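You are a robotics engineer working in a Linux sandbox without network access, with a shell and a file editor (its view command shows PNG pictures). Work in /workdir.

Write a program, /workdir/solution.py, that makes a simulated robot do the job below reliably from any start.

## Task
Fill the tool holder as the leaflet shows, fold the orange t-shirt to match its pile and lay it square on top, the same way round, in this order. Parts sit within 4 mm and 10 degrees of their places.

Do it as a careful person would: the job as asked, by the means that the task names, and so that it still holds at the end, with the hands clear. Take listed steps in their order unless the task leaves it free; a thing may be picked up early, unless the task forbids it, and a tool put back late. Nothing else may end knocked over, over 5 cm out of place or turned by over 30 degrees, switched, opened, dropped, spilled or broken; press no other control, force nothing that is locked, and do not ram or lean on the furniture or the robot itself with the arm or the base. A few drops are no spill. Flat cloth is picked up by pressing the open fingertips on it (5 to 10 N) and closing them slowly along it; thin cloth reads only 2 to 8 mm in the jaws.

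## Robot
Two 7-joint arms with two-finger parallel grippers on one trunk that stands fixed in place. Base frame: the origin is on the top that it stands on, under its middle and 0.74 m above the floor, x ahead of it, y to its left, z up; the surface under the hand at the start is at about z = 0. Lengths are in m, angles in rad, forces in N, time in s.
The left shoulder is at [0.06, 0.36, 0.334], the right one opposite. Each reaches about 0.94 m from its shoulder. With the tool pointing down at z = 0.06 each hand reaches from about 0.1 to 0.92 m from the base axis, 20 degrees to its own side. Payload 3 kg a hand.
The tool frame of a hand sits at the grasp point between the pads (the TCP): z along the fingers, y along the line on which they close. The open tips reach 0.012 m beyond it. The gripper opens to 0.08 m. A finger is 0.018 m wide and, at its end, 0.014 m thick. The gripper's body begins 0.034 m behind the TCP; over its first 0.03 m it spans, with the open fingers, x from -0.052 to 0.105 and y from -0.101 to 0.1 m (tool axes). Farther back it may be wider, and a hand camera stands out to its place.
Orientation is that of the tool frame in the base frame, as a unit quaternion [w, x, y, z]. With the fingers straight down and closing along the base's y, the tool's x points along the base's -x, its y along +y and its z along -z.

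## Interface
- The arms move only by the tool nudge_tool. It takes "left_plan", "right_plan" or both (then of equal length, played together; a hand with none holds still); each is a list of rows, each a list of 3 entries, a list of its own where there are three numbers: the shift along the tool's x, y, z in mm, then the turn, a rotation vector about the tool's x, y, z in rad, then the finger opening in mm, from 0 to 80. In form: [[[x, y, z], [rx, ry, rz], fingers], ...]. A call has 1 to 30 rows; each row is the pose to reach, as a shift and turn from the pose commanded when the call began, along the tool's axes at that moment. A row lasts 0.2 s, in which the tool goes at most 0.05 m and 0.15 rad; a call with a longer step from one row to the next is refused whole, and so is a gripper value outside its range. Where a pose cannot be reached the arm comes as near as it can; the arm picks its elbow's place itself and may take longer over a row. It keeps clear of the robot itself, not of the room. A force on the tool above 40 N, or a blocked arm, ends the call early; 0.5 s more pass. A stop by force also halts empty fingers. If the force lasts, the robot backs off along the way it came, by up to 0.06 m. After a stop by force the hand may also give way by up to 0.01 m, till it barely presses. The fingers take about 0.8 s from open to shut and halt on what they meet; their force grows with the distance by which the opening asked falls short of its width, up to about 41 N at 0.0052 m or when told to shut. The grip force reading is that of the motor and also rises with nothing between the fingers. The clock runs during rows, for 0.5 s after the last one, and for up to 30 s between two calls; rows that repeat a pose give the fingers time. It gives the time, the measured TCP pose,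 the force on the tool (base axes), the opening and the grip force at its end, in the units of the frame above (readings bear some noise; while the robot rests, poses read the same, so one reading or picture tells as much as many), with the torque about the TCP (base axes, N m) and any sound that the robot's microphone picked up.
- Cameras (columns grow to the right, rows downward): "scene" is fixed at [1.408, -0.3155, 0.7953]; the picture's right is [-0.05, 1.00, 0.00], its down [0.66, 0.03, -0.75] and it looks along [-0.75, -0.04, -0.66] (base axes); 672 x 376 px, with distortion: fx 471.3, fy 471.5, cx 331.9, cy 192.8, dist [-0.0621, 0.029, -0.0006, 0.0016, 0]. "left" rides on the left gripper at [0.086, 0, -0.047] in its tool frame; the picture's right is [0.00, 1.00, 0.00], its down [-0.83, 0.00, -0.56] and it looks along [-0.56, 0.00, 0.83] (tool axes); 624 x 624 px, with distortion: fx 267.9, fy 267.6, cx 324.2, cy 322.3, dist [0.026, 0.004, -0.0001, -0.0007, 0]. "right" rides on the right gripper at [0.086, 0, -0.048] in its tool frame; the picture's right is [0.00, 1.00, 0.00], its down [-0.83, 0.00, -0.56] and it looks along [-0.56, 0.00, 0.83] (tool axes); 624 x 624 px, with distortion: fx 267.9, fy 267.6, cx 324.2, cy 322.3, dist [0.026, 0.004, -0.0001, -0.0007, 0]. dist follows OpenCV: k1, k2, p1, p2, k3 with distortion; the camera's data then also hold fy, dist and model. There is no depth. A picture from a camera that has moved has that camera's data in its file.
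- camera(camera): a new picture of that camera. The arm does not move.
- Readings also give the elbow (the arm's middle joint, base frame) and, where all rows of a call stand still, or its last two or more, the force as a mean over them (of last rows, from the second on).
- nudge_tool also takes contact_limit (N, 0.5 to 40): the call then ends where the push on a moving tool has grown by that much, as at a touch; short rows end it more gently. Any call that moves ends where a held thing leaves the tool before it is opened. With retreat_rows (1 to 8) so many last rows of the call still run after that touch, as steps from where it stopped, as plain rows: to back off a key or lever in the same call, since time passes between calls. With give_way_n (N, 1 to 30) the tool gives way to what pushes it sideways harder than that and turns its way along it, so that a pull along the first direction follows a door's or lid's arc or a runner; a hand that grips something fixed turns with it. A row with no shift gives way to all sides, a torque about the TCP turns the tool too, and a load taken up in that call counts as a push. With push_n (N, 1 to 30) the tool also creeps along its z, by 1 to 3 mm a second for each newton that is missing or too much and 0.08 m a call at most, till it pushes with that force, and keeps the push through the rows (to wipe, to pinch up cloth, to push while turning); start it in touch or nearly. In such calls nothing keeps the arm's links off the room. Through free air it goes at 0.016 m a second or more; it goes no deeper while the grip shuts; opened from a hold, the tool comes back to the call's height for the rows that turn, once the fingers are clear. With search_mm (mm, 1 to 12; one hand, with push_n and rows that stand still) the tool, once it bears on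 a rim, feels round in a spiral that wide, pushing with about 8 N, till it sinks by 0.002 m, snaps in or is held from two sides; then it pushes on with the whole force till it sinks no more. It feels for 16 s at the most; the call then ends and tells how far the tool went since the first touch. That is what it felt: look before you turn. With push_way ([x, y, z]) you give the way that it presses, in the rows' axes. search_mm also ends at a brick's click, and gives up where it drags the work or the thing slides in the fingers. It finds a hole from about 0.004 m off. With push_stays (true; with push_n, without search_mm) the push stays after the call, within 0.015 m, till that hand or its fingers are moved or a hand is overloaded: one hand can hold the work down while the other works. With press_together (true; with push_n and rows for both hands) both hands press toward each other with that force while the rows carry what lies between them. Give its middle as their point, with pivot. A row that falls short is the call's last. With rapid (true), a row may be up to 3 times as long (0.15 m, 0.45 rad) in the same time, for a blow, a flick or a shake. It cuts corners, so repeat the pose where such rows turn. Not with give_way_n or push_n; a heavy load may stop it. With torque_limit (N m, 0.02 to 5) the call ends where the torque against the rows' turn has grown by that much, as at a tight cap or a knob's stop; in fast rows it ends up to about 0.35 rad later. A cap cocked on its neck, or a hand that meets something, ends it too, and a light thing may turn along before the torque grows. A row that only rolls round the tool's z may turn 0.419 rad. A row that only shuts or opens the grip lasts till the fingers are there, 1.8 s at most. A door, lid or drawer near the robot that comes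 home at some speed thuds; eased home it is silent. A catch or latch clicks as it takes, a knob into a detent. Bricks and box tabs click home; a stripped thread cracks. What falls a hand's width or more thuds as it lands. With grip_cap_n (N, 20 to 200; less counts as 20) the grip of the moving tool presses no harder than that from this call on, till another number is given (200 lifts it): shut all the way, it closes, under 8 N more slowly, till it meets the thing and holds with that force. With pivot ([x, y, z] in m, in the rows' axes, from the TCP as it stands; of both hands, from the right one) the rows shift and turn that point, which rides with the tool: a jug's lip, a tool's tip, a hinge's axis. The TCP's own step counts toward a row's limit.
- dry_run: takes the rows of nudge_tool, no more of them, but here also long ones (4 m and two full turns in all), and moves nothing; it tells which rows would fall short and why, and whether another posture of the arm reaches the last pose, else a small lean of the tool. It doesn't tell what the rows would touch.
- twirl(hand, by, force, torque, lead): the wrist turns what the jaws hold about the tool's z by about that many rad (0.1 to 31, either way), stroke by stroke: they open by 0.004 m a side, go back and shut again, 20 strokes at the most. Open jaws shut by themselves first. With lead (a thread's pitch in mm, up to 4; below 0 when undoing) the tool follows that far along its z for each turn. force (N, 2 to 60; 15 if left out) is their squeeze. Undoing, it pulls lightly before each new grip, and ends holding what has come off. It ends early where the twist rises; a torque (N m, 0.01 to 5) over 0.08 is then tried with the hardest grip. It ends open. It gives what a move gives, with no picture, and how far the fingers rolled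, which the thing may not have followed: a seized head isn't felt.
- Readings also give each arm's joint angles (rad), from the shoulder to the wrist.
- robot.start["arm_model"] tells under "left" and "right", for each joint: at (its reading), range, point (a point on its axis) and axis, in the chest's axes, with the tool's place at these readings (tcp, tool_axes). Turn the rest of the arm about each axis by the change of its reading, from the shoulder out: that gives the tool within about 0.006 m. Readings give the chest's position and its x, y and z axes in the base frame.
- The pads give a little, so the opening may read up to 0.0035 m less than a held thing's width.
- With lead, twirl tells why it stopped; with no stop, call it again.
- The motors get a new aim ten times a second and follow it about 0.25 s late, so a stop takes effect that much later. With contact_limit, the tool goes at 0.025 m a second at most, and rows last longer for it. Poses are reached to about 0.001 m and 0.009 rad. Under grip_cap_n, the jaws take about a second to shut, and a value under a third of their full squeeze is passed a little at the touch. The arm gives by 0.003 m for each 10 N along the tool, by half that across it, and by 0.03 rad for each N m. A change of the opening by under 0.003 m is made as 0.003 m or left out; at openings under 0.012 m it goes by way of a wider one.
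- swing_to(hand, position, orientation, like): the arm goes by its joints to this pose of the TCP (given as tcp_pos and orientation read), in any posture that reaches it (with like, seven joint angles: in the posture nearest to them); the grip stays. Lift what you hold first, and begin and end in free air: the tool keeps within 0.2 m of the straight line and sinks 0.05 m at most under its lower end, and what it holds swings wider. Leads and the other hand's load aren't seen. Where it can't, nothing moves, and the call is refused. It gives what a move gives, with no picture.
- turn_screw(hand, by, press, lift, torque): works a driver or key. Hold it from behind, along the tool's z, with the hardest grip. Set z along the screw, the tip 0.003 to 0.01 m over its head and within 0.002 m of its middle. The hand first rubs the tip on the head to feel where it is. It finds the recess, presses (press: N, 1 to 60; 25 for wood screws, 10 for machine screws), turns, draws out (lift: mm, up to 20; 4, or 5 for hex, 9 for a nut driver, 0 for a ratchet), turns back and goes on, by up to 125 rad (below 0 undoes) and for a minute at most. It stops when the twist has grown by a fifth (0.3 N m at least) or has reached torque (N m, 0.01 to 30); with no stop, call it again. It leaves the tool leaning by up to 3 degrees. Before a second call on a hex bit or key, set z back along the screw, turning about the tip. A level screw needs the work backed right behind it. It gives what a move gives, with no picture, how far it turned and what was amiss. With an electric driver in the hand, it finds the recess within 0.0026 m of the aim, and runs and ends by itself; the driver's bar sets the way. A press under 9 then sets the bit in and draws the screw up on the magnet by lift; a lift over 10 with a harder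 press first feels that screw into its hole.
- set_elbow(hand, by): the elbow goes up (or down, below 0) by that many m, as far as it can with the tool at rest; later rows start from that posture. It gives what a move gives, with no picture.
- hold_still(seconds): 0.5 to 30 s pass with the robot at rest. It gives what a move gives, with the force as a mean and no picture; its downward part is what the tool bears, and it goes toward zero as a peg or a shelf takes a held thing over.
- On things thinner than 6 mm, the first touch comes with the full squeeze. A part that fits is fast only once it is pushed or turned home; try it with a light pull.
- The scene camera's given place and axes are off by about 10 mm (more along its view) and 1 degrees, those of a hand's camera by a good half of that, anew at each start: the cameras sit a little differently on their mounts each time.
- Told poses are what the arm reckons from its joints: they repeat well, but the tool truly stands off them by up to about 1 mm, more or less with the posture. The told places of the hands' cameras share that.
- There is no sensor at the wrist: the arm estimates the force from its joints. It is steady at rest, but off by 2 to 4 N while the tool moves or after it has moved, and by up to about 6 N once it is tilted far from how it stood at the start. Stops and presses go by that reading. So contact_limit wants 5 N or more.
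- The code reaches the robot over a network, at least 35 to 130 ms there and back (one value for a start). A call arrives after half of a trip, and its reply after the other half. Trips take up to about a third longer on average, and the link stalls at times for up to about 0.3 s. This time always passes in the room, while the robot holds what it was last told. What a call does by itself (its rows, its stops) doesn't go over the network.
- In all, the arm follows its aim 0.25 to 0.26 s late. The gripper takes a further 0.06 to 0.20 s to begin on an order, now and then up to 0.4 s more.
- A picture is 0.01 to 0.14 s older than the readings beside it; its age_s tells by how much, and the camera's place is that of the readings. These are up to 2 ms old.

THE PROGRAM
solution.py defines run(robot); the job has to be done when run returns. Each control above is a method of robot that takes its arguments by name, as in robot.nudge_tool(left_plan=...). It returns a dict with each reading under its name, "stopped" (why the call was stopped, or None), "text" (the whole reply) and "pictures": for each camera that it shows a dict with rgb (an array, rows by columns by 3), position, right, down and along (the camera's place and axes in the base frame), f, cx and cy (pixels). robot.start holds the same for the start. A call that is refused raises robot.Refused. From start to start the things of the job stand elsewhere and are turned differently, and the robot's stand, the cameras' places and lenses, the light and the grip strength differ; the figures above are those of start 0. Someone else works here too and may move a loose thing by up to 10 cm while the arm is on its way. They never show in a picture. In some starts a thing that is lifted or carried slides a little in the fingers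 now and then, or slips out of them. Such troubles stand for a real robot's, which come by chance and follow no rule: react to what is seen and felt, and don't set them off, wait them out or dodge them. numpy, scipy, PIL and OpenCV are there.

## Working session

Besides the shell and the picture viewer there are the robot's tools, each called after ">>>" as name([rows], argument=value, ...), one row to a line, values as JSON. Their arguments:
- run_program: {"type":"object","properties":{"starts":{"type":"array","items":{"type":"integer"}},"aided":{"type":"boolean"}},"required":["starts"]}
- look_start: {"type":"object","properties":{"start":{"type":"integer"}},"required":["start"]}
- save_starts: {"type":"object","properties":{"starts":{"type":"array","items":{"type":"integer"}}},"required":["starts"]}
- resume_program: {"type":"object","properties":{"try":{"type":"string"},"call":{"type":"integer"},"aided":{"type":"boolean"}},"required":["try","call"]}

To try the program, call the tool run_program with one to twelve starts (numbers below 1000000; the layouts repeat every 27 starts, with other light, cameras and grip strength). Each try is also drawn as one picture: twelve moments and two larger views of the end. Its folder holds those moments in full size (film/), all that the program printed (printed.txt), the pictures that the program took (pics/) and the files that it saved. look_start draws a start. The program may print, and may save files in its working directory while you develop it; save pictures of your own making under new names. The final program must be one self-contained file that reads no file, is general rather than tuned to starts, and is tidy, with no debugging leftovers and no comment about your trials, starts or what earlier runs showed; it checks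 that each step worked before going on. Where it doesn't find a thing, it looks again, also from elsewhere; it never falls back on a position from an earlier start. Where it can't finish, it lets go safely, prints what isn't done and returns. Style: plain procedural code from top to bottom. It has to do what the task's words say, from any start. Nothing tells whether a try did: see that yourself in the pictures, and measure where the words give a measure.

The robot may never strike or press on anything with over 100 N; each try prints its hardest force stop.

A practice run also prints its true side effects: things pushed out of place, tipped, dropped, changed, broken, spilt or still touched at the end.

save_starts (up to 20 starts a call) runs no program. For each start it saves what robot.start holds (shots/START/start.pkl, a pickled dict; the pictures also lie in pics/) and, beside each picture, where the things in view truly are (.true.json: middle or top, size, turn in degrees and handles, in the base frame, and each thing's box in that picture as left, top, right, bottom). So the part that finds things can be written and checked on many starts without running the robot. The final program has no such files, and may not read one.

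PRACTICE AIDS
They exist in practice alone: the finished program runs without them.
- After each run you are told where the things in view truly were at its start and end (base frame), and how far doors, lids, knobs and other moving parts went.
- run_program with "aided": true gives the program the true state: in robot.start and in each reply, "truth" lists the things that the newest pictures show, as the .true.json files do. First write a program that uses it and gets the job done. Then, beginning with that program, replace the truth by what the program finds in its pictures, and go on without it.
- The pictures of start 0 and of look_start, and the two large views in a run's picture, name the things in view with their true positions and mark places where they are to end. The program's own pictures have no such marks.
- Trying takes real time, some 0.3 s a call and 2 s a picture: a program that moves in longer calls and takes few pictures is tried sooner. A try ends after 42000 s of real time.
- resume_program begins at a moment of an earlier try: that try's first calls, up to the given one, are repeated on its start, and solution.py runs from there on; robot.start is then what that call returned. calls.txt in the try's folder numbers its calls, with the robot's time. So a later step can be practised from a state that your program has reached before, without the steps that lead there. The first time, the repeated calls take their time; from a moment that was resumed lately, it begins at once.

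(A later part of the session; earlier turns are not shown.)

```bash
cd /workdir; cat src/b_camera.py; cat src/c_find.py
```

```text
# ---------------------------------------------------------------- the hand camera

def mounted(picture, mount):
    """The picture with its camera's place and axes set right by a small shift and turn on the mount."""
    axes = np.array([picture['right'], picture['down'], picture['along']])
    return dict(picture, place=picture['position'] + mount[:3] @ axes, axes=cv2.Rodrigues(mount[3:6])[0] @ axes)


def project(picture, points):
    local = (points - picture['place']) @ picture['axes'].T
    x, y = np.moveaxis(local[..., :2] / np.maximum(local[..., 2:], 1e-3), -1, 0)
    k1, k2, p1, p2, k3 = picture['dist']
    r = np.minimum(x * x + y * y, 4)
    bend = 1 + r * (k1 + r * (k2 + r * k3))
    return np.stack([(x * bend + 2 * p1 * x * y + p2 * (r + 2 * x * x)) * picture['f'] + picture['cx'],
                     (y * bend + 2 * p2 * x * y + p1 * (r + 2 * y * y)) * picture['fy'] + picture['cy']], -1)


def sample(image, pixels):
    return cv2.remap(image, np.atleast_2d(pixels).astype(np.float32).reshape(len(pixels), -1, 2), None, cv2.INTER_LINEAR)


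def tones(rgb):
    """Warmth, greenness and lightness of each pixel; shade changes the first two little."""
    red, green, blue = np.log(cv2.GaussianBlur(rgb.astype(np.float32), (0, 0), 0.7) + 4).transpose(2, 0, 1)
    return np.dstack([red - blue, green - (red + blue) / 2, (red + green + blue) / 3])


def bench_tone(picture):
    """The tone of the blue bench where it is lit."""
    pixels = tones(picture['rgb'])[picture['free'] > 0]
    pixels = pixels[(pixels[:, 0] < -0.1) & (abs(pixels[:, 1]) < 0.12)]
    return np.median(pixels[pixels[:, 2] > np.percentile(pixels[:, 2], 97) - 0.35], 0)


def free_pixels(picture, place, axes, width):
    """1 where the hand itself does not hide the view."""
    hidden = np.zeros(picture['rgb'].shape[:2], np.uint8)
    for box in hand_boxes(width * 1000)[:4]:
        pixels = project(picture, box_corners(box) @ axes.T + place)
        cv2.fillConvexPoly(hidden, cv2.convexHull(pixels.astype(np.int32)), 1)
    hidden[530:] = 1
    return 1 - cv2.dilate(hidden, np.ones((11, 11)), borderValue=1).astype(np.float32)


def photo(robot):
    time.sleep(0.3)
    picture = mounted(robot.camera(camera='right')['pictures']['right'], KNOWN['mount'])
    picture['free'] = free_pixels(picture, *pose('right'), NOW['right_width'])
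    return picture


def colours(picture):
    """How surely each pixel has each of the colours that matter, from 0 to 1."""
    warm, green, light = (tones(picture['rgb']) - KNOWN['bench']).astype(np.float32).transpose(2, 0, 1)
    shade = np.minimum(light, 0)
    return {'grey': ramp(warm - 0.12 * shade, 0.14, 0.3) * ramp(warm, 0.75, 0.58) * ramp(abs(green), 0.14, 0.08),
            'red': ramp(-green - 0.1 * warm, 0.04, 0.14) * ramp(warm, 0.1, 0.4),
            'brass': ramp(green - 0.06 * warm, 0.04, 0.12) * ramp(warm, 0.5, 0.9),
            'blue': ramp(warm - 0.1 * shade, -0.28, -0.52),
            'green': ramp(green, 0.06, 0.18) * ramp(warm, 0.8, 0.55),
            'lit': ramp(light, -1.9, -1.1), 'light': light}


def cover(row_sums, pixels):
    """The sum of a map, given by its running sums along the rows, over the hull of some pixels, and the hull's area."""
    hull = cv2.convexHull(pixels.astype(np.float32))[:, 0]
    hull = np.roll(hull, -hull[:, 1].argmin(), 0)
    k = hull[:, 1].argmax()
    pitch = (hull[k, 1] - hull[0, 1]) / 60
    y = hull[0, 1] + pitch * (np.arange(60) + 0.5)
    x = np.array([np.interp(y, side[:, 1], side[:, 0]) for side in (hull[:k + 1], np.vstack([hull[k:], hull[:1]])[::-1])])
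    sums = map_coordinates(row_sums, [np.array([y, y]), np.clip(x - 0.5, 0, row_sums.shape[1] - 1)], order=1)
    return (sums[0] - sums[1]).sum() * pitch, max((x[0] - x[1]).sum() * pitch, 1)


def edges_near(picture, points, tangents, reach):
    """For each point of an outline the pixel of the nearest sharp edge, the edge's normal and whether there is one."""
    pixels = project(picture, points)
    along = project(picture, points + 1e-3 * tangents) - pixels
    along /= np.linalg.norm(along, axis=1, keepdims=True) + 1e-9
    normals = np.c_[along[:, 1], -along[:, 0]]
    steps = np.arange(-reach - 2, reach + 2.1, 0.5)
    image = picture['rgb'].astype(np.float32)
    profile = sum(sample(image, (pixels + k * along)[:, None] + steps[:, None] * normals[:, None]) for k in (-1, 0, 1)) / 3
    slope = np.linalg.norm(gaussian_filter1d(profile, 1.5, axis=1, order=1), axis=2)
    peaks = (slope >= np.roll(slope, 1, 1)) & (slope > np.roll(slope, -1, 1)) & (abs(steps) <= reach)
    score = peaks * slope / (np.linalg.norm(gaussian_filter1d(profile, 6, axis=1), axis=2) + 25) * (1 - (steps / reach) ** 2 / 2)
    rows, best = np.arange(len(points)), np.clip(score.argmax(1), 1, len(steps) - 2)
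    before, peak, after = (slope[rows, best + k] for k in (-1, 0, 1))
    offsets = steps[best] + 0.25 * (before - after) / np.minimum(before - 2 * peak + after, -1e-6)
    return pixels + offsets[:, None] * normals, normals, (score[rows, best] > 0.02) & (sample(picture['free'], pixels)[:, 0] > 0.9)


# ---------------------------------------------------------------- finding the holder

# The holder's frame has x from the row of holes toward the pockets and y from the crayons toward the flask.
BLOCK = np.array([0.0775, 0.110, 0.050])  # half width, half length, height
# Each tool in the leaflet's order: the middle of its hole, the hole's radius and the height of its floor.
SEATS = {'white crayon': (-0.0425, -0.0851, 0.0101, 0.008), 'black crayon': (-0.0425, -0.0381, 0.0101, 0.008),
         'plumb bob': (-0.0425, 0.015, 0.0147, 0.004), 'chalk flask': (-0.0425, 0.075, 0.0186, 0.008),
         'chalk reel': (0.0375, -0.0203, 0.027, 0.037), 'pocket tape': (0.0375, 0.070, 0.0266, 0.037)}
LOOKOUTS = [(0.68, -0.42, 0), (0.62, -0.2, 0), (0.72, -0.5, 135), (0.7, -0.3, 135), (0.5, -0.35, 45)]  # x, y, yaw


def on_holder(points, holder=None):
    x, y, yaw = KNOWN['holder'] if holder is None else holder
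    return np.asarray(points) @ turn(UP, np.degrees(yaw)).T + [x, y, 0]


def holder_outline():
    """Points on the rims of the block and its holes, and the rims' directions there."""
    corners = np.array([[-1, -1, 1], [1, -1, 1], [1, 1, 1], [-1, 1, 1]]) * BLOCK
    curves = [np.linspace(corners[k - 1], corners[k], 26)[1:-1] for k in range(4)]
    for name, (x, y, radius, _) in SEATS.items():
        rim = ring(radius, BLOCK[2]) + [x, y, 0]
        if name == 'chalk reel':
            curves += [np.linspace((x + side * 0.0257, y - 0.0084, BLOCK[2]), (x + side * 0.009, y - 0.0727, BLOCK[2]), 10)[1:-1]
                       for side in (-1, 1)]
            rim = np.roll(rim, 5, 0)[:11]
        curves.append(rim)
    tangents = np.vstack([np.gradient(curve, axis=0, edge_order=2) for curve in curves])
    return np.vstack(curves), tangents / np.linalg.norm(tangents, axis=1, keepdims=True)


def spot_holder(picture, middle, span, yaws):
    """The best match of a wooden block with a row of dark holes, as (score, (x, y, yaw))."""
    count = int(span / 0.002) + 75
    offsets = grid(*[np.arange(-count, count + 1) * 0.002] * 2)
    pixels = project(picture, at_height(offsets + middle[:2], BLOCK[2]))
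    warm, _, light = sample(tones(picture['rgb']), pixels).transpose(2, 0, 1)
    free = sample(picture['free'], pixels)
    wood = np.clip(warm / 0.3, -1, 1) * free
    dark = np.clip((cv2.GaussianBlur(light, (0, 0), 7) - cv2.GaussianBlur(light, (0, 0), 1.5)) / 0.35, -1, 1) * free
    matches = []
    for yaw in yaws:
        local = offsets[count - 75:count + 76, count - 75:count + 76] @ turn(UP, np.degrees(yaw))[:2, :2]
        outside = (abs(local) - BLOCK[:2]).max(2)
        rim = 1.0 * (abs(outside + 0.0075) < 0.0075) - (abs(outside - 0.0125) < 0.0075)
        holes = [np.linalg.norm(local - [x, y], axis=2) < 0.7 * radius for x, y, radius, _ in list(SEATS.values())[:4]]
        score = cv2.filter2D(wood, -1, rim / abs(rim).sum()) + cv2.filter2D(dark, -1, sum(k / k.sum() for k in holes) / 4)
        score = score[75:-75, 75:-75]
        matches.append((score.max(), np.r_[offsets[75:-75, 75:-75].reshape(-1, 2)[score.argmax()] + middle[:2], yaw]))
    return max(matches, key=lambda match: match[0])


def calibrate(pictures, holder):
    """Fits the camera's mount and the holder's pose to the holder's rims; also gives the share of them that fit."""
    play_in_mount = np.array([0.006, 0.006, 0.01, 0.01, 0.01, 0.01])
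    seen = [project(picture, at_height(spot_holder(picture, holder, 0.04, holder[2] + np.radians([-4, -2, 0, 2, 4]))[1], BLOCK[2]))
            for picture in pictures]

    def middle_misses(x):
        return np.concatenate([project(mounted(picture, x), at_height(x[6:], BLOCK[2])) - pixel
                               for picture, pixel in zip(pictures, seen)] + [3 * x[:6] / play_in_mount])

    def rim_misses(x):
        return np.concatenate([((project(mounted(picture, x), on_holder(points, x[6:])) - pixels) * normals).sum(1)[good]
                               for picture, (pixels, normals, good) in zip(pictures, edges)] + [0.3 * x[:6] / play_in_mount])

    points, tangents = holder_outline()
    x = np.r_[least_squares(middle_misses, np.r_[np.zeros(6), holder[:2]], x_scale=0.01).x, holder[2]]
    for reach in (12, 9, 6, 4, 3, 2):
        edges = [edges_near(mounted(picture, x), on_holder(points, x[6:]), on_holder(tangents, (0, 0, x[8])), reach)
                 for picture in pictures]
        fit = least_squares(rim_misses, x, loss='cauchy', f_scale=max(0.4, reach / 6), x_scale=0.01)
        x = fit.x
    return x[:6], x[6:], np.sum(abs(fit.fun) < 0.7) / len(pictures) / len(points)


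def obstacles(without=None):
    """Points on all that the hands must keep off: the camera post, the holder, the leaflet behind it and the tools."""
    clouds = [np.vstack([ring(0.045 if z < 0.1 else 0.025, z, 8) for z in np.arange(0, 0.8, 0.03)]) + [0.007, -0.007, 0]]
    if 'holder' in KNOWN:
        top = at_height(grid(np.linspace(-1, 1, 17), np.linspace(-1, 1, 23)).reshape(-1, 2), 1.0) * BLOCK
        y, z = grid(np.arange(-0.35, 0.24, 0.02), np.arange(0, 0.28, 0.02)).reshape(-1, 2).T
        clouds += [on_holder(top), on_holder(np.c_[-0.115 - 0.6 * z, y, z])]
    return np.vstack(clouds + [tool_points(name) @ axes.T + foot for name, (foot, axes) in PLACES.items() if name != without])


def find_holder(robot):
    """Finds the holder and, from several views of it, how the camera sits on the hand."""
    for x, y, yaw in LOOKOUTS:
        travel(robot, 'right', np.array([x, y, 0.25]), down(yaw), obstacles())
        pictures = [photo(robot)]
        score, holder = spot_holder(pictures[0], np.array([x, y]), 0.25, np.radians(np.arange(0, 360, 5)))
        if score < 0.6:
            continue
        KNOWN['holder'] = holder
        for side in (-90, 0, 90):
            travel(robot, 'right', at_height(holder, 0.16), down(np.degrees(holder[2]) + side), obstacles())
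            pictures.append(photo(robot))
        mount, holder, share = calibrate(pictures, holder)
        if share > 0.5:
            KNOWN.update(mount=mount, holder=holder, bench=bench_tone(pictures[0]))
            return spot_tools(mounted(pictures[0], mount), SEATS)
    raise RuntimeError('the holder was not found')


# ---------------------------------------------------------------- finding the tools

# Each tool as it stands in the holder: convex parts with their colours. The reel's x points to its round end.
CRAYON = np.vstack([ring(0.0098, 0, 6), ring(0.0098, 0.097, 6), ring(0.003, 0.112, 6)])
TEARDROP = np.vstack([ring(0.026, 0), [[-0.072, 0.008, 0], [-0.072, -0.008, 0]]])
PARTS = {'white crayon': {'grey': CRAYON}, 'black crayon': {'grey': CRAYON},
         'plumb bob': {'brass': np.vstack([ring(0.001, 0, 6), ring(0.0143, 0.028, 6), ring(0.0143, 0.072, 6), ring(0.007, 0.079, 6)]),
                       'grey': np.vstack([ring(0.005, 0.079, 8), ring(0.005, 0.089, 8)])},
         'chalk flask': {'blue': np.vstack([ring(0.018, 0), ring(0.018, 0.064), ring(0.013, 0.074)]),
                         'red': np.vstack([ring(0.0105, 0.074), ring(0.0105, 0.084), ring(0.003, 0.102)])},
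         'chalk reel': {'red': np.vstack([TEARDROP, TEARDROP + [0, 0, 0.0275]]), 'grey': ring(0.012, 0.031)},
         'pocket tape': {'green': np.vstack([ring(0.026, 0), ring(0.026, 0.026), ring(0.023, 0.029)]), 'grey': ring(0.017, 0.03)}}
RODS = ('white crayon', 'black crayon', 'plumb bob')


def tool_points(name):
    """Points spread over a tool, in its own frame."""
    parts = PARTS[name].values()
    return np.vstack([np.linspace(part, np.roll(part, len(part) // 2, 0), 7).reshape(-1, 3) for part in parts])


def resting(name, x, lying, z):
    """The pose of a tool that stands or lies at the height z with its middle and yaw given by x."""
    axes = turn(UP, np.degrees(x[2]))
    if lying:
        axes = axes @ np.array([[0, 0, 1], [0, -1, 0], [1, 0, 0]])
    points = next(iter(PARTS[name].values())) @ axes.T
    middle = next(iter(PARTS[name].values()))
    middle = axes @ (middle.min(0) + middle.max(0)) / 2
    return np.array([x[0] - middle[0], x[1] - middle[1], z - points[:, 2].min()]), axes


def evidence(name, picture, hues):
    """For each part of a tool, the row sums of a map: 1 where its colour shows, -1 where it plainly does not."""
    maps = {}
    for colour in PARTS[name]:
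        others = sum(hues[other] for other in PARTS[name] if other != colour) if not maps else 0
        against = np.clip(1 - hues[colour] - others, 0, 1) * (0.15 + 0.85 * hues['lit'])
        maps[colour] = np.cumsum((hues[colour] - against) * picture['free'], 1)
    return maps


def fit_to(name, picture, maps, foot, axes):
    return sum(cover(maps[colour], project(picture, part @ axes.T + foot))[0] for colour, part in PARTS[name].items())


def best_fit(score, x, steps):
    simplex = np.vstack([x, x + np.diag(steps)])
    return minimize(lambda x: -score(x), x, method='Nelder-Mead', options={'initial_simplex': simplex, 'xatol': 2e-4, 'fatol': 0.3, 'maxfev': 250}).x


def likeness(name, picture, maps, foot, axes):
    """How well a tool at this pose explains the picture: near 1 where its colours fill its outline and end there."""
    inside, areas, around, margins = 0, 0, 0, 0
    for colour, part in PARTS[name].items():
        pixels = project(picture, part @ axes.T + foot)
        margin = ring(0.005 * picture['f'] / np.linalg.norm(foot - picture['place']), 0, 8)[:, :2]
        (total, area), (wider, wider_area) = cover(maps[colour], pixels), cover(maps[colour], (pixels[:, None] + margin).reshape(-1, 2))
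        inside, areas, around, margins = inside + total, areas + area, around + wider - total, margins + wider_area - area
    return inside / areas - max(around / max(margins, 1) + 0.5, 0)


def paleness(picture, hues, foot, axes):
    """How much lighter a lying crayon is than the ground beside it."""
    line = foot + np.linspace(0.01, 0.1, 15)[:, None] * axes[:, 2]
    top, left, right = (sample(hues['light'], project(picture, line + offset))[:, 0]
                        for offset in (0.008 * UP, 0.017 * axes[:, 1], -0.017 * axes[:, 1]))
    return np.median(top - np.maximum(left, right))


def candidates(name, picture, hues, lying, z):
    """Spots at the height z where a tool's colour gathers."""
    local = at_height(grid(np.arange(-0.2, 0.4, 0.003), np.arange(-0.33, 0.6, 0.003)), z + (0.01 if lying else 0.025))
    spots = on_holder(local)
    top = sample(hues[next(iter(PARTS[name]))] * picture['free'], project(picture, spots))
    blobs = cv2.GaussianBlur(top, (0, 0), 5) - cv2.GaussianBlur(top, (0, 0), 15)
    over_holder = (abs(local[..., :2]) < BLOCK[:2]).all(2)
    peaks = (blobs == cv2.dilate(blobs, np.ones((9, 9)))) & (blobs > 0.04) & (over_holder == (z > 0))
    peaks &= (local[..., 0] > -0.12) | (local[..., 1] > 0.25)
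    return spots[peaks][np.argsort(-blobs[peaks])[:6]]


def spot_tool(name, picture, hues):
    """The pose in which a loose tool shows best in the picture, as (likeness, (foot, axes))."""
    maps, matches = evidence(name, picture, hues), [(0, None)]
    for lying in [True] if name in RODS else [False, True] if name == 'chalk flask' else [False]:
        halves = np.linspace(0, 2 * np.pi, 25)[:-1].reshape(2, -1) if lying or name == 'chalk reel' else [[0]]
        for z in (0, BLOCK[2]):
            def score(x):
                return fit_to(name, picture, maps, *resting(name, x, lying, z))

            for spot in candidates(name, picture, hues, lying, z):
                fits = [best_fit(score, max((np.r_[spot[:2], yaw] for yaw in yaws), key=score), [0.008, 0.008, 0.15]) for yaws in halves]
                place = resting(name, max(fits, key=score), lying, z)
                if 'crayon' not in name or (paleness(picture, hues, *place) > 0) == (name == 'white crayon'):
                    matches.append((likeness(name, picture, maps, *place), place))
    return max(matches, key=lambda match: match[0])


def spot_tools(picture, names):
    """Notes where those tools are that the picture shows, and tells which they are."""
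    hues, found = colours(picture), []
    for name in names:
        score, place = spot_tool(name, picture, hues)
        if score > 0.45:
            PLACES[name] = place
            found.append(name)
    return found
```

```bash
cd /workdir; cat tmp/data.py; cat tmp/t_find.py; cat tmp/show_fit.py; cat tmp/raw.py; cat tmp/lib1.py | head -150
```

```text
import glob,pickle,numpy as np,os
def rundir(s):
    return [d for d in glob.glob('/workdir/runs/01[567]_start%d'%s)][0]
def pic(s,name):
    f=glob.glob(rundir(s)+'/[0-9]*_'+name+'*.pkl')[0]
    r=pickle.load(open(f,'rb')); p=list(r['pictures'].values())[0]; p['truth']=r.get('truth',[])
    return p
def truth(s):
    return {t['name']:t for n in ('over_right','shirt_right','pile_left','clear_scene') for t in pic(s,n)['truth']}
import sys,glob,pickle,time; sys.path.insert(0,'/workdir/tmp')
exec(''.join(open(f).read() for f in sorted(glob.glob('/workdir/src/[abc]_*.py'))))
from data import pic,truth
M=pickle.load(open('/workdir/tmp/mounts.pkl','rb'))
def dataset(s,name,mount=None):
    p=mounted(pic(s,name),M[s][:6].copy() if mount is None else mount)
    A=np.array([p['right'],p['down'],p['along']]); T=np.array([[0,1,0],[-0.829,0,-0.559],[-0.559,0,0.829]]); R=A.T@T
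    p['free']=free_pixels(p,p['position']-R@[0.086,0,-0.0475],R,0.08); return p
def error(n,place,t):
    foot,axes=place; lying=n in RODS
    mid=foot+axes@{'plumb bob':[0,0,0.0445],'chalk reel':[-0.023,0,0]}.get(n,[0,0,0.056*lying])
    yaw=t['yaw']-90*lying; d=turn(UP,yaw if lying or 'reel' in n else 45); e=(mid-t['centre'])@d*1000
    ey=(heading(axes[:,2] if lying else axes[:,0])-yaw+180)%360-180 if lying or 'reel' in n else 0
    return e[0],e[1],ey
if __name__=='__main__':
    E={n:[] for n in SEATS}
    for s in range(26):
        T=truth(s); KNOWN['holder']=M[s][6:]; KNOWN['bench']=bench_tone(dataset(s,'over'))
        p=dataset(s,sys.argv[1]); hues=colours(p); line='%2d'%s
        for n in SEATS:
            q,place=spot_tool(n,p,hues)
            if place is None: line+=' | none'+' '*15; continue
            e=error(n,place,T[n]); line+=' | %.2f %4.1f %4.1f %4.0f'%(q,*e)
            if q>0.45: E[n].append(e)
        print(line)
    for n in E:
        if E[n]: print(n,len(E[n]),np.round(np.median(E[n],0),1),np.round(np.std(E[n],0),1))
import sys; sys.path.insert(0,'/workdir/tmp')
from t_find import *; from geo import save
def tpose(n,t):
    lying=n in RODS; yaw=np.radians(t['yaw']-90*lying); d=np.array([np.cos(yaw),np.sin(yaw)])
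    return resting(n,np.r_[np.array(t['centre'][:2])-d*0.005*('bob' in n),yaw],lying,0)
def tile(p,hues,n,places,size=280):
    uv=project(p,tool_points(n)@places[0][1].T+places[0][0]); mid=(uv.max(0)+uv.min(0))/2; sc=size/(np.ptp(uv,axis=0).max()*1.4)
    A=np.array([[sc,0,size/2-sc*mid[0]],[0,sc,size/2-sc*mid[1]]])
    im=cv2.warpAffine((255*(p['rgb']/255.)**0.6*(0.6+0.4*p['free'][...,None])).astype(np.uint8),A,(size,size),flags=cv2.INTER_CUBIC)
    for c,V in PARTS[n].items():
        m=cv2.warpAffine(hues[c],A,(size,size))
        cv2.drawContours(im,cv2.findContours((m>.5).astype(np.uint8),cv2.RETR_LIST,cv2.CHAIN_APPROX_NONE)[0],-1,(255,0,255),1)
        for place,col in zip(places,((0,255,255),(255,255,0))):
            if place is not None: cv2.polylines(im,[np.round(cv2.convexHull((project(p,V@place[1].T+place[0])@A[:,:2].T+A[:,2]).astype(np.float32))*8).astype(np.int32)],True,col,1,cv2.LINE_AA,3)
    return im
if __name__=='__main__':
    rows=[]
    for s in map(int,sys.argv[2:]):
        T=truth(s); KNOWN['holder']=M[s][6:]; KNOWN['bench']=bench_tone(dataset(s,'over')); p=dataset(s,sys.argv[1]); hues=colours(p)
        rows.append(np.hstack([tile(p,hues,n,[tpose(n,T[n]),spot_tool(n,p,hues)[1]]) for n in SEATS]))
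    save('/workdir/tmp/o.png',np.vstack(rows))
import sys,glob,os; sys.path.insert(0,'tmp')
from geo import *
run=sys.argv[1]; size=int(sys.argv[2]); pat=sys.argv[3:] or ['']
fs=[f for f in sorted(glob.glob(run+'/[0-9]*.pkl')) if any(p in os.path.basename(f) for p in pat)]
ims=[]
for f in fs:
    p=load(f); im=p['rgb']
    if im.shape[0]!=im.shape[1]: im=cv2.copyMakeBorder(im,0,im.shape[1]-im.shape[0],0,0,0)
    im=cv2.resize(im,(size,size),interpolation=cv2.INTER_AREA)
    cv2.putText(im,f.split('/')[1][4:]+' '+os.path.basename(f)[:-4],(5,size-8),0,0.45,(0,255,255),1); ims.append(im)
w=min(len(ims),1700//size)
while len(ims)%w: ims.append(ims[0]*0)
save('tmp/o.png',np.vstack([np.hstack(ims[i:i+w]) for i in range(0,len(ims),w)]))
import numpy as np, cv2, pickle
from scipy.spatial.transform import Rotation as Rot

S = {'grip': {'left': 80., 'right': 80.}, 'n': 0}
EU = np.array([1, 1, 0]) / 2 ** .5
EV = np.array([-1, 1, 0]) / 2 ** .5
UP = np.array([0, 0, 1.])

def B(u, v, z=0.):
    return u * EU + v * EV + z * UP

def note(r):
    S['r'] = r
    return r

def pose(hand):
    r = S['r']
    w, x, y, z = r[hand + '_orientation']
    return np.array(r[hand + '_tcp_pos'], float), Rot.from_quat([x, y, z, w]).as_matrix()

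def rot(axis, deg):
    a = np.asarray(axis, float)
    return Rot.from_rotvec(a / np.linalg.norm(a) * np.radians(deg)).as_matrix()

def down(yaw, pitch=0.0):
    """yaw deg: direction in which the camera looks (0 = +x); pitch>0 swings the fingers forward."""
    return rot(UP, yaw) @ rot([0, 1, 0], -pitch) @ np.diag([-1., 1, -1])

def swing(robot, hand, p, R, like=None):
    x, y, z, w = Rot.from_matrix(R).as_quat()
    kw = {} if like is None else {'like': [float(v) for v in like]}
    return note(robot.swing_to(hand=hand, position=[float(v) for v in p], orientation=[float(w), float(x), float(y), float(z)], **kw))

def rows(hand, path):
    p0, R0 = pose(hand)
    return [[(R0.T @ (p - p0) * 1000).tolist(), Rot.from_matrix(R0.T @ R).as_rotvec().tolist(), float(w)] for p, R, w in path]

def play(robot, paths, **opts):
    n = len(next(iter(paths.values())))
    for i in range(0, n, 30):
        r = note(robot.nudge_tool(**{h + '_plan': rows(h, p[i:i + 30]) for h, p in paths.items()}, **opts))
        for h, p in paths.items():
            S['grip'][h] = p[i:i + 30][-1][2]
        if r['stopped']:
            print('  stopped:', r['stopped'])
            break
    else:
        for h, p in paths.items():
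            e = np.linalg.norm(pose(h)[0] - p[-1][0]); a = Rot.from_matrix(pose(h)[1].T @ p[-1][1]).magnitude()
            if (e > 0.004 or a > 0.04) and 'push_n' not in opts:
                print('  short', h, round(e, 4), round(a, 3), [l for l in r['text'].split('\n') if 'short' in l], r[h + '_joint angles'])
    return r

def route(ways, step=0.03, turn=0.11):
    """ways: {hand: [(p, R or None, width or None), ...]}, equally long."""
    last = {h: (*pose(h), S['grip'][h]) for h in ways}
    paths = {h: [] for h in ways}
    for k in range(len(next(iter(ways.values())))):
        goal, n = {}, 1
        for h in ways:
            g = list(ways[h][k]) + [None] * (3 - len(ways[h][k]))
            goal[h] = [last[h][i] if g[i] is None else g[i] for i in range(3)]
            n = max(n, np.ceil(np.linalg.norm(goal[h][0] - last[h][0]) / step), np.ceil(Rot.from_matrix(last[h][1].T @ goal[h][1]).magnitude() / turn))
        for h in ways:
            (p0, R0, w0), (p1, R1, w1) = last[h], goal[h]
            rv = Rot.from_matrix(R0.T @ R1).as_rotvec()
            for t in np.arange(1, n + 1) / n:
                paths[h].append((p0 + t * (p1 - p0), R0 @ Rot.from_rotvec(t * rv).as_matrix(), w1))
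            last[h] = goal[h]
    return paths

def go(robot, ways, step=0.03, turn=0.11, **opts):
    return play(robot, route(ways, step, turn), **opts)

def snap(robot, cam, name):
    r = robot.camera(camera=cam); S["r"]["truth"] = r.get("truth", [])
    pickle.dump(r, open('%02d_%s_%s.pkl' % (S['n'], name, cam), 'wb')); S['n'] += 1
    return r['pictures'][cam]

def show(tag, hands=('left', 'right')):
    r = S['r']
    for h in hands:
        p = pose(h)[0]
        print(tag, h, 'uvz', np.round([p @ EU, p @ EV, p[2]], 4), 'F', r[h + '_contact_force'], 'w', r[h + '_width'], 'g', r[h + '_gripper_force'], 'q', r[h + '_joint angles'])

def shirt_truth():
    for t in S['r'].get('truth', []):
        if t['name'] == 'orange t-shirt':
            f = lambda p: np.round([np.dot(p, EU), np.dot(p, EV), p[2]], 3).tolist()
            print('  truth', f(t['centre']), 'own', [f(c) for c in t['own_corners']], 'neck', f(t['neck']), {k: v for k, v in t.items() if k not in ('name', 'centre', 'own_corners', 'neck', 'corners')})
            return t

def pinch(robot, hands, force=7, rate=4):
    for h in hands:
        p, R = pose(h)
        go(robot, {h: [(p - UP * 0.03,)]}, step=0.003, contact_limit=5)
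        show('touch', [h])
        p, R = pose(h)
        w = S['grip'][h]
        ws = [w] * 4 + list(np.arange(w - rate, 3, -rate)) + [0] * 4
        play(robot, {h: [(p, R, x) for x in ws]}, push_n=force, push_way=(R.T @ -UP).tolist())
        show('pinch', [h])

H2 = ('left', 'right')

def grab(robot, spots, w=32, z=0.0125, hover=0.03, keep=1.0):
    """spots: {hand: (edge point, outward unit vector, R, bite)}; inner finger stays (keep=1)."""
    ways = {h: [(e - o * (bite - w / 2000) + UP * hover, R, w)] for h, (e, o, R, bite) in spots.items()}
    go(robot, ways, step=0.045, turn=0.14)
    paths = {}
    for h, (e, o, R, bite) in spots.items():
        c = e - o * (bite - w / 2000)
        zz = z[h] if isinstance(z, dict) else z
        paths[h] = [(c + UP * (zz + dz), R, w) for dz in (0.008, 0.003, 0, 0)]
        paths[h] += [(c - o * keep * (w - x) / 2000 + UP * zz, R, x) for x in list(np.arange(w - 5, 3, -5)) + [0, 0, 0]]
    play(robot, paths)
    show('grab', list(spots))

def dry(robot, paths):
    r = robot.dry_run(**{h + '_plan': rows(h, p) for h, p in paths.items()})
    return {k: v for k, v in r.items() if 'short' in k}, r['text']

ARM = {'left': {'at': [0.42708, 0.31015, 0.10367, 1.82457, -0.0363, 1.00985, 0.54524], 'range': [[-2.86234, 2.86234], [-1.72788, 1.72788], [-2.86234, 2.86234], [0.10472, 3.03687], [-2.86234, 2.86234], [-0.57596, 3.12414], [-3.64774, 2.07694]], 'point': [[0.06, 0.36, 0.0], [0.06, 0.36, 0.0], [0.1478, 0.32, 0.301], [0.2154, 0.2799, 0.2759], [0.5322, 0.0911, 0.141], [0.5322, 0.0911, 0.141], [0.6073, 0.0454, 0.0339]], 'axis': [[0.0, 0.0, -1.0], [0.4143, 0.9102, 0.0], [-0.2778, 0.1264, -0.9523], [0.5017, 0.8645, -0.0316], [-0.7232, 0.4392, 0.533], [0.5186, 0.855, -0.0008], [0.0013, 0.0002, 1.0]], 'tcp': [0.6072, 0.0454, -0.0661], 'tool_axes':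 [[-1.0, -0.0001, 0.0013], [-0.0001, 1.0, -0.0002], [-0.0013, -0.0002, -1.0]]}, 'right': {'at': [0.01449, 0.3187, -0.01571, 1.81165, 0.00611, 1.01212, -0.00419], 'range': [[-2.86234, 2.86234], [-1.72788, 1.72788], [-2.86234, 2.86234], [0.10472, 3.03687], [-2.86234, 2.86234], [-0.57596, 3.12414], [-3.64774, 2.07694]], 'point': [[0.06, -0.36, 0.0], [0.06, -0.36, 0.0], [0.159, -0.3586, 0.3001], [0.2373, -0.3587, 0.2743], [0.6066, -0.3595, 0.1404], [0.6066, -0.3595, 0.1404], [0.6945, -0.3598, 0.0334]], 'axis': [[0.0, 0.0, 1.0], [-0.0145, 0.9999, 0.0], [0.3132, 0.0045, 0.9497], [0.0004, 1.0, -0.0049], [0.8476, -0.0029, -0.5307], [0.0037, 1.0, 0.0003], [-0.0007, 0.0003, -1.0]], 'tcp': [0.6944, -0.3598, -0.0666], 'tool_axes': [[-1.0, -0.0006, 0.0007], [-0.0006, 1.0, 0.0003], [-0.0007, 0.0003, -1.0]]}}
CHEST = np.array([0, 0, 0.334])

def fk(hand, q):
    m = ARM[hand]; R = np.eye(3); t = CHEST; pts = []; ax = []
    for p, a, d in zip(np.array(m['point']), np.array(m['axis']), q - np.array(m['at'])):
        pts.append(R @ p + t); ax.append(R @ a)
        Ri = cv2.Rodrigues(a / np.linalg.norm(a) * d)[0]
        t = t + R @ (p - Ri @ p); R = R @ Ri
    return R @ np.array(m['tcp']) + t, R @ np.array(m['tool_axes']).T, np.array(pts), np.array(ax)

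def ik(hand, p, R, q0, margin=0.05, n=80):
    lo, hi = np.array(ARM[hand]['range']).T + [[margin], [-margin]]
    lo[3], hi[3] = 0.5, 2.85
    q = np.clip(np.array(q0, float), lo, hi)
    for k in range(n):
        P, Q, pts, ax = fk(hand, q)
        e = np.r_[p - P, 0.3 * cv2.Rodrigues(R @ Q.T)[0].ravel()]
        if np.linalg.norm(e) < 2e-4: break
        J = np.vstack([np.cross(ax, P - pts).T, 0.3 * ax.T])
        free = np.array([1, 1, 0.3, 1, 1, 1, 1.])
        for _ in range(3):
            Jf = J * free
            dq = free * (Jf.T @ np.linalg.solve(Jf @ Jf.T + 1e-4 * np.eye(6), e))
            bad = ((q <= lo) & (dq < 0)) | ((q >= hi) & (dq > 0))
            if not bad.any(): break
            free[bad] = 0
        q = np.clip(q + dq * min(1, 0.4 / np.abs(dq).max()), lo, hi)
```

View /workdir/start0/pics/000_scene.png

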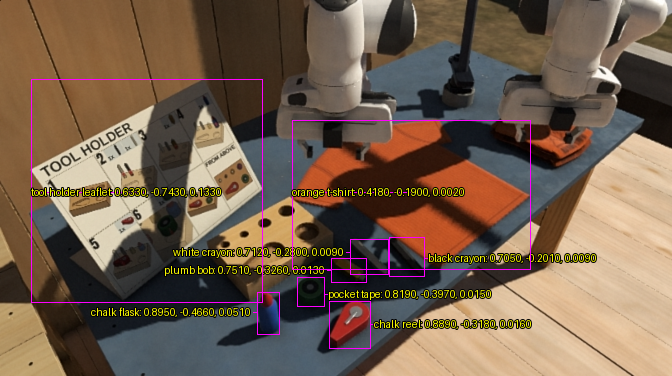

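```bash
cd /workdir; time python3 tmp/t_find.py over; cat runs/031_start2/solution.py | sed -n '/^def thing/,$p' | head -150
```

```text
 0 | 0.73 -0.3 -0.4    1 | 0.62 -0.3  0.5    2 | 0.07 -2.6 -0.6    1 | 0.76  2.2 -1.1    0 | 0.62  2.0 -1.0   -1 | 0.69  2.0  0.2    0
 1 | 0.99 -0.5  0.0    0 | 0.95 -1.6  0.3    1 | 0.80 -1.4  0.2   -0 | 0.63  0.3 -2.6    0 | 0.78 -0.2  2.0    2 | 0.69 -0.2 -1.7    0
 2 | 0.99  1.5 -0.1    1 | 0.93  0.4  0.3    0 | 0.83  0.9 -0.2   -0 | 0.61  2.2 -3.0    0 | 0.82 -0.1 -0.5   -0 | 0.69  2.1 -0.8    0
 3 | 0.74 -0.8 -0.5    1 | 0.51 -4.0 -3.2    3 | 0.79  0.6 -1.3   -0 | 0.45  2.3 -4.0    0 | 0.76 -0.7  0.2   -1 | 0.70  1.5 -2.1    0
 4 | 0.91  0.5 -0.4    1 | 0.69  0.5  0.4    1 | 0.79  0.7  1.2    1 | 0.70  3.5 -2.3    0 | 0.80  0.7 -1.8   -1 | 0.67  3.0 -1.3    0
 5 | 0.74  1.5 -3.1   -0 | 0.75  2.0 -2.2    0 | 0.82  2.2 -2.6    1 | 0.61  4.5 -5.1    0 | 0.74 -3.1 -1.7   -2 | 0.67  3.9 -3.6    0
 6 | 0.97  0.6  0.5    1 | 0.93 -0.9  0.4    1 | 0.84  1.1  0.4   -0 | 0.32  4.4 -4.2    0 | 0.76  1.0 -2.1   -0 | 0.63  3.7 -1.1    0
 7 | 0.68  1.8  0.5   -1 | 0.83  2.1  1.2    0 | 0.41  3.3 -0.7   -0 | 0.70  5.2 -2.2    0 | 0.73  1.1 -2.5    3 | 0.69  3.5 -0.7    0
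 8 | 0.39 -2.8 -2.2    2 | 0.69  0.1 -0.7    1 | 0.85  1.8 -1.4   -1 | 0.58  2.4 -3.5    0 | 0.72 -1.0 -0.5    2 | 0.69  1.7 -2.6    0
 9 | 0.86 -1.0  0.3    1 | 0.96 -0.0  0.1    0 | 0.86  1.1  0.6   -0 | 0.57  1.7 -2.1    0 | 0.79  0.6  0.5    1 | 0.69  2.3 -0.8    0
10 | 0.99  2.9 -0.6    0 | 0.89  1.6 -0.2    0 | 0.86  1.1 -1.6    0 | 0.38  1.6 -6.5    0 | 0.67 -1.0 -1.5   -0 | 0.70  2.4 -2.2    0
11 | 0.92  1.0 -0.3   -0 | 0.56  0.6  0.3   -0 | 0.79  1.8 -0.5   -1 | 0.51  2.3 -3.7    0 | 0.81 -1.4 -1.4   -1 | 0.69  3.0 -1.8    0
12 | 0.86  0.3  0.0    0 | 0.91  0.9 -0.8    1 | 0.80  0.0 -0.8   -1 | 0.73  3.6 -4.2    0 | 0.67  0.3 -1.2   -1 | 0.69  2.2 -2.2    0
13 | 0.94  0.7  0.3    1 | 0.73  0.1 -0.4    1 | 0.82  0.7 -0.3   -0 | 0.27  4.6 -2.7    0 | 0.80  0.7 -1.7   -0 | 0.67  3.2 -1.1    0
14 | 1.00  1.5 -0.9    0 | 0.89  0.6 -0.8   -0 | 0.80  0.2 -0.9    0 | 0.34  0.9 -3.1    0 | 0.73 -0.8 -0.5   -1 | 0.68  1.5 -2.1    0
15 | 0.99  1.1 -0.2    0 | 0.80  0.8  0.6   -0 | 0.81  0.6 -0.8   -1 | 0.72  1.2 -1.6    0 | 0.79  0.1  0.8    1 | 0.70  1.4 -1.1    0
16 | 0.80 -0.8  1.1    1 | 0.85  0.5  2.0    1 | 0.85  2.5  1.3    0 | 0.41  4.7 -0.5    0 | 0.72  2.6 -2.0    1 | 0.70  4.0  1.2    0
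17 | 0.36 -1.3  2.1    1 | 0.73 -1.2  0.3    0 | 0.83 -0.7  1.4    0 | 0.38  3.4 -0.9    0 | 0.73  1.8 -0.8   -0 | 0.69  0.8 -0.2    0
18 | 0.97  4.0 -1.2    0 | 0.61  1.0  0.2   -1 | 0.80 -0.2 -0.7   -0 | 0.61  1.9 -3.4    0 | 0.82 -0.8 -0.3    1 | 0.69  1.6 -2.6    0
19 | 0.97 -7.3 -1.6 -180 | 0.79 -0.1 -0.4   -0 | 0.54  0.1 -0.9   -2 | 0.38  2.8 -4.2    0 | 0.56 -0.0  0.1    1 | 0.69  1.9 -2.9    0
20 | 0.57 -9.3 -1.6 -179 | 0.83 -227.8 -126.3   83 | 0.76 -0.3 -0.4   -1 | 0.35  4.1 -3.6    0 | 0.69 -0.3 -0.7    0 | 0.65  1.5 -2.1    0
21 | 1.00  0.3  0.5    1 | 0.87  1.0  0.3    0 | 0.80  0.7  2.0   -0 | 0.77  4.0 -1.1    0 | 0.77  1.9 -0.7    1 | 0.69  3.2 -0.4    0
22 | 0.98 -0.8 -0.5    1 | 0.03 -315.9 -88.9   76 | 0.73 -0.5  0.6   -0 | 0.33  2.9 -3.7    0 | 0.85 -0.1  0.5    2 | 0.64  2.0 -1.8    0
23 | 0.98 -1.9  0.3    0 | 0.96 -0.5  0.8    0 | 0.79  0.6  0.9   -1 | 0.41  2.9 -1.3    0 | 0.64  1.3 -0.0    1 | 0.70  0.8  0.2    0
24 | 0.99  1.8 -0.3    0 | 0.89  2.5  0.7    0 | 0.84  2.0  0.5    0 | 0.63  4.2 -2.4    0 | 0.80  1.9 -2.7    0 | 0.67  4.2 -0.8    0
25 | 0.98 -0.1 -0.7    0 | 0.88  1.2 -0.7    0 | 0.83  1.2 -0.8   -0 | 0.55  2.1 -3.1    0 | 0.79 -1.0 -0.9    1 | 0.70  2.3 -3.1    0
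white crayon 24 [ 0.4 -0.3  0.3] [ 2.8  0.9 49.6]
black crayon 25 [0.5 0.3 0.4] [44.7 24.8 16.2]
plumb bob 24 [ 0.7 -0.3 -0.1] [0.9 1.1 0.7]
chalk flask 16 [ 2.3 -2.8  0. ] [1.3 1.1 0. ]
chalk reel 26 [ 0.  -0.7  0. ] [1.3 1.1 1.2]
pocket tape 26 [ 2.1 -1.5  0. ] [1.1 1.1 0. ]
def thing(name):
    for t in S['r'].get('truth', []):
        if t['name'] == name:
            return t

def settle(robot, hand, p, R, w=None):
    go(robot, {hand: [(p, R, w)]}, step=0.02)
    for k in range(2):
        P, Q = pose(hand)
        e = np.linalg.norm(P - p), Rot.from_matrix(Q.T @ R).magnitude()
        print('   settle', np.round(e, 4))
        if e[0] < 0.0003 and e[1] < 0.003: break
        go(robot, {hand: [(p, R, w)]})

def shift(robot, h, c, yaw, z, R, goal, gyaw, gz, w, name):
    p = c + UP * z
    aim2(robot, h, p + UP * 0.07 - R[:, 2] * 0.03, R)
    go(robot, {h: [(p + UP * 0.04, R, w)]})
    snap(robot, h, 'near')
    settle(robot, h, p, R)
    P, Q = pose(h)
    play(robot, {h: [(P, Q, 0)]})
    show('shut', [h]); snap(robot, h, 'shut'); print(thing(name))
    go(robot, {h: [(P + UP * 0.11,)]})
    T = rot(UP, gyaw - yaw)
    p, R = goal + UP * (gz + 0.005) + T @ (P - c), T @ Q
    go(robot, {h: [(p * [1, 1, 0] + UP * (P[2] + 0.11), R)]})
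    settle(robot, h, p, R)
    show('above', [h]); snap(robot, h, 'above'); print(thing(name), goal)
    go(robot, {h: [(p - UP * 0.013,)]}, step=0.003, contact_limit=6)
    show('touch', [h]); snap(robot, h, 'touch'); print(thing(name))
    P, Q = pose(h)
    if gz and P[2] > p[2] - 0.010:
        r_ = play(robot, {h: [(P, Q, 0)] * 3}, push_n=8, push_way=(Q.T @ -UP).tolist(), search_mm=4)
        print([l for l in r_['text'].split('\n') if 'went' in l]); show('search', [h]); snap(robot, h, 'search'); print(thing(name))
    P, Q = pose(h)
    play(robot, {h: [(P, Q, w)]})
    go(robot, {h: [(P + UP * 0.1,)]})
    snap(robot, h, 'done'); print(thing(name))
    return thing(name)

def run(robot):
    h = 'right'
    here(robot, right=55)
    c = np.array([0.88, -0.347, 0]) + rot(UP, 143)[:, 0] * 0.023
    t = shift(robot, h, c, 143, 0.028, down(143, -30), B(0.31, -0.68), 135, 0, 68, 'chalk reel')
    c = np.array(t['centre']) * [1, 1, 0] + rot(UP, t['yaw'])[:, 0] * 0.023
    shift(robot, h, c, t['yaw'], 0.030, down(t['yaw'] - 4, -10), B(0.19, -0.8703), 135, 0.05, 68, 'chalk reel')
    shift(robot, h, np.array([0.802, -0.402, 0]), 0, 0.030, down(170, -10), B(0.19, -0.78), 30, 0.05, 68, 'pocket tape')
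real	0m26.541s
user	0m26.350s
sys	0m0.178s
```

```bash
cd /workdir; python3 tmp/show_fit.py over 3 19 20 22
```

```text
(no output)
```

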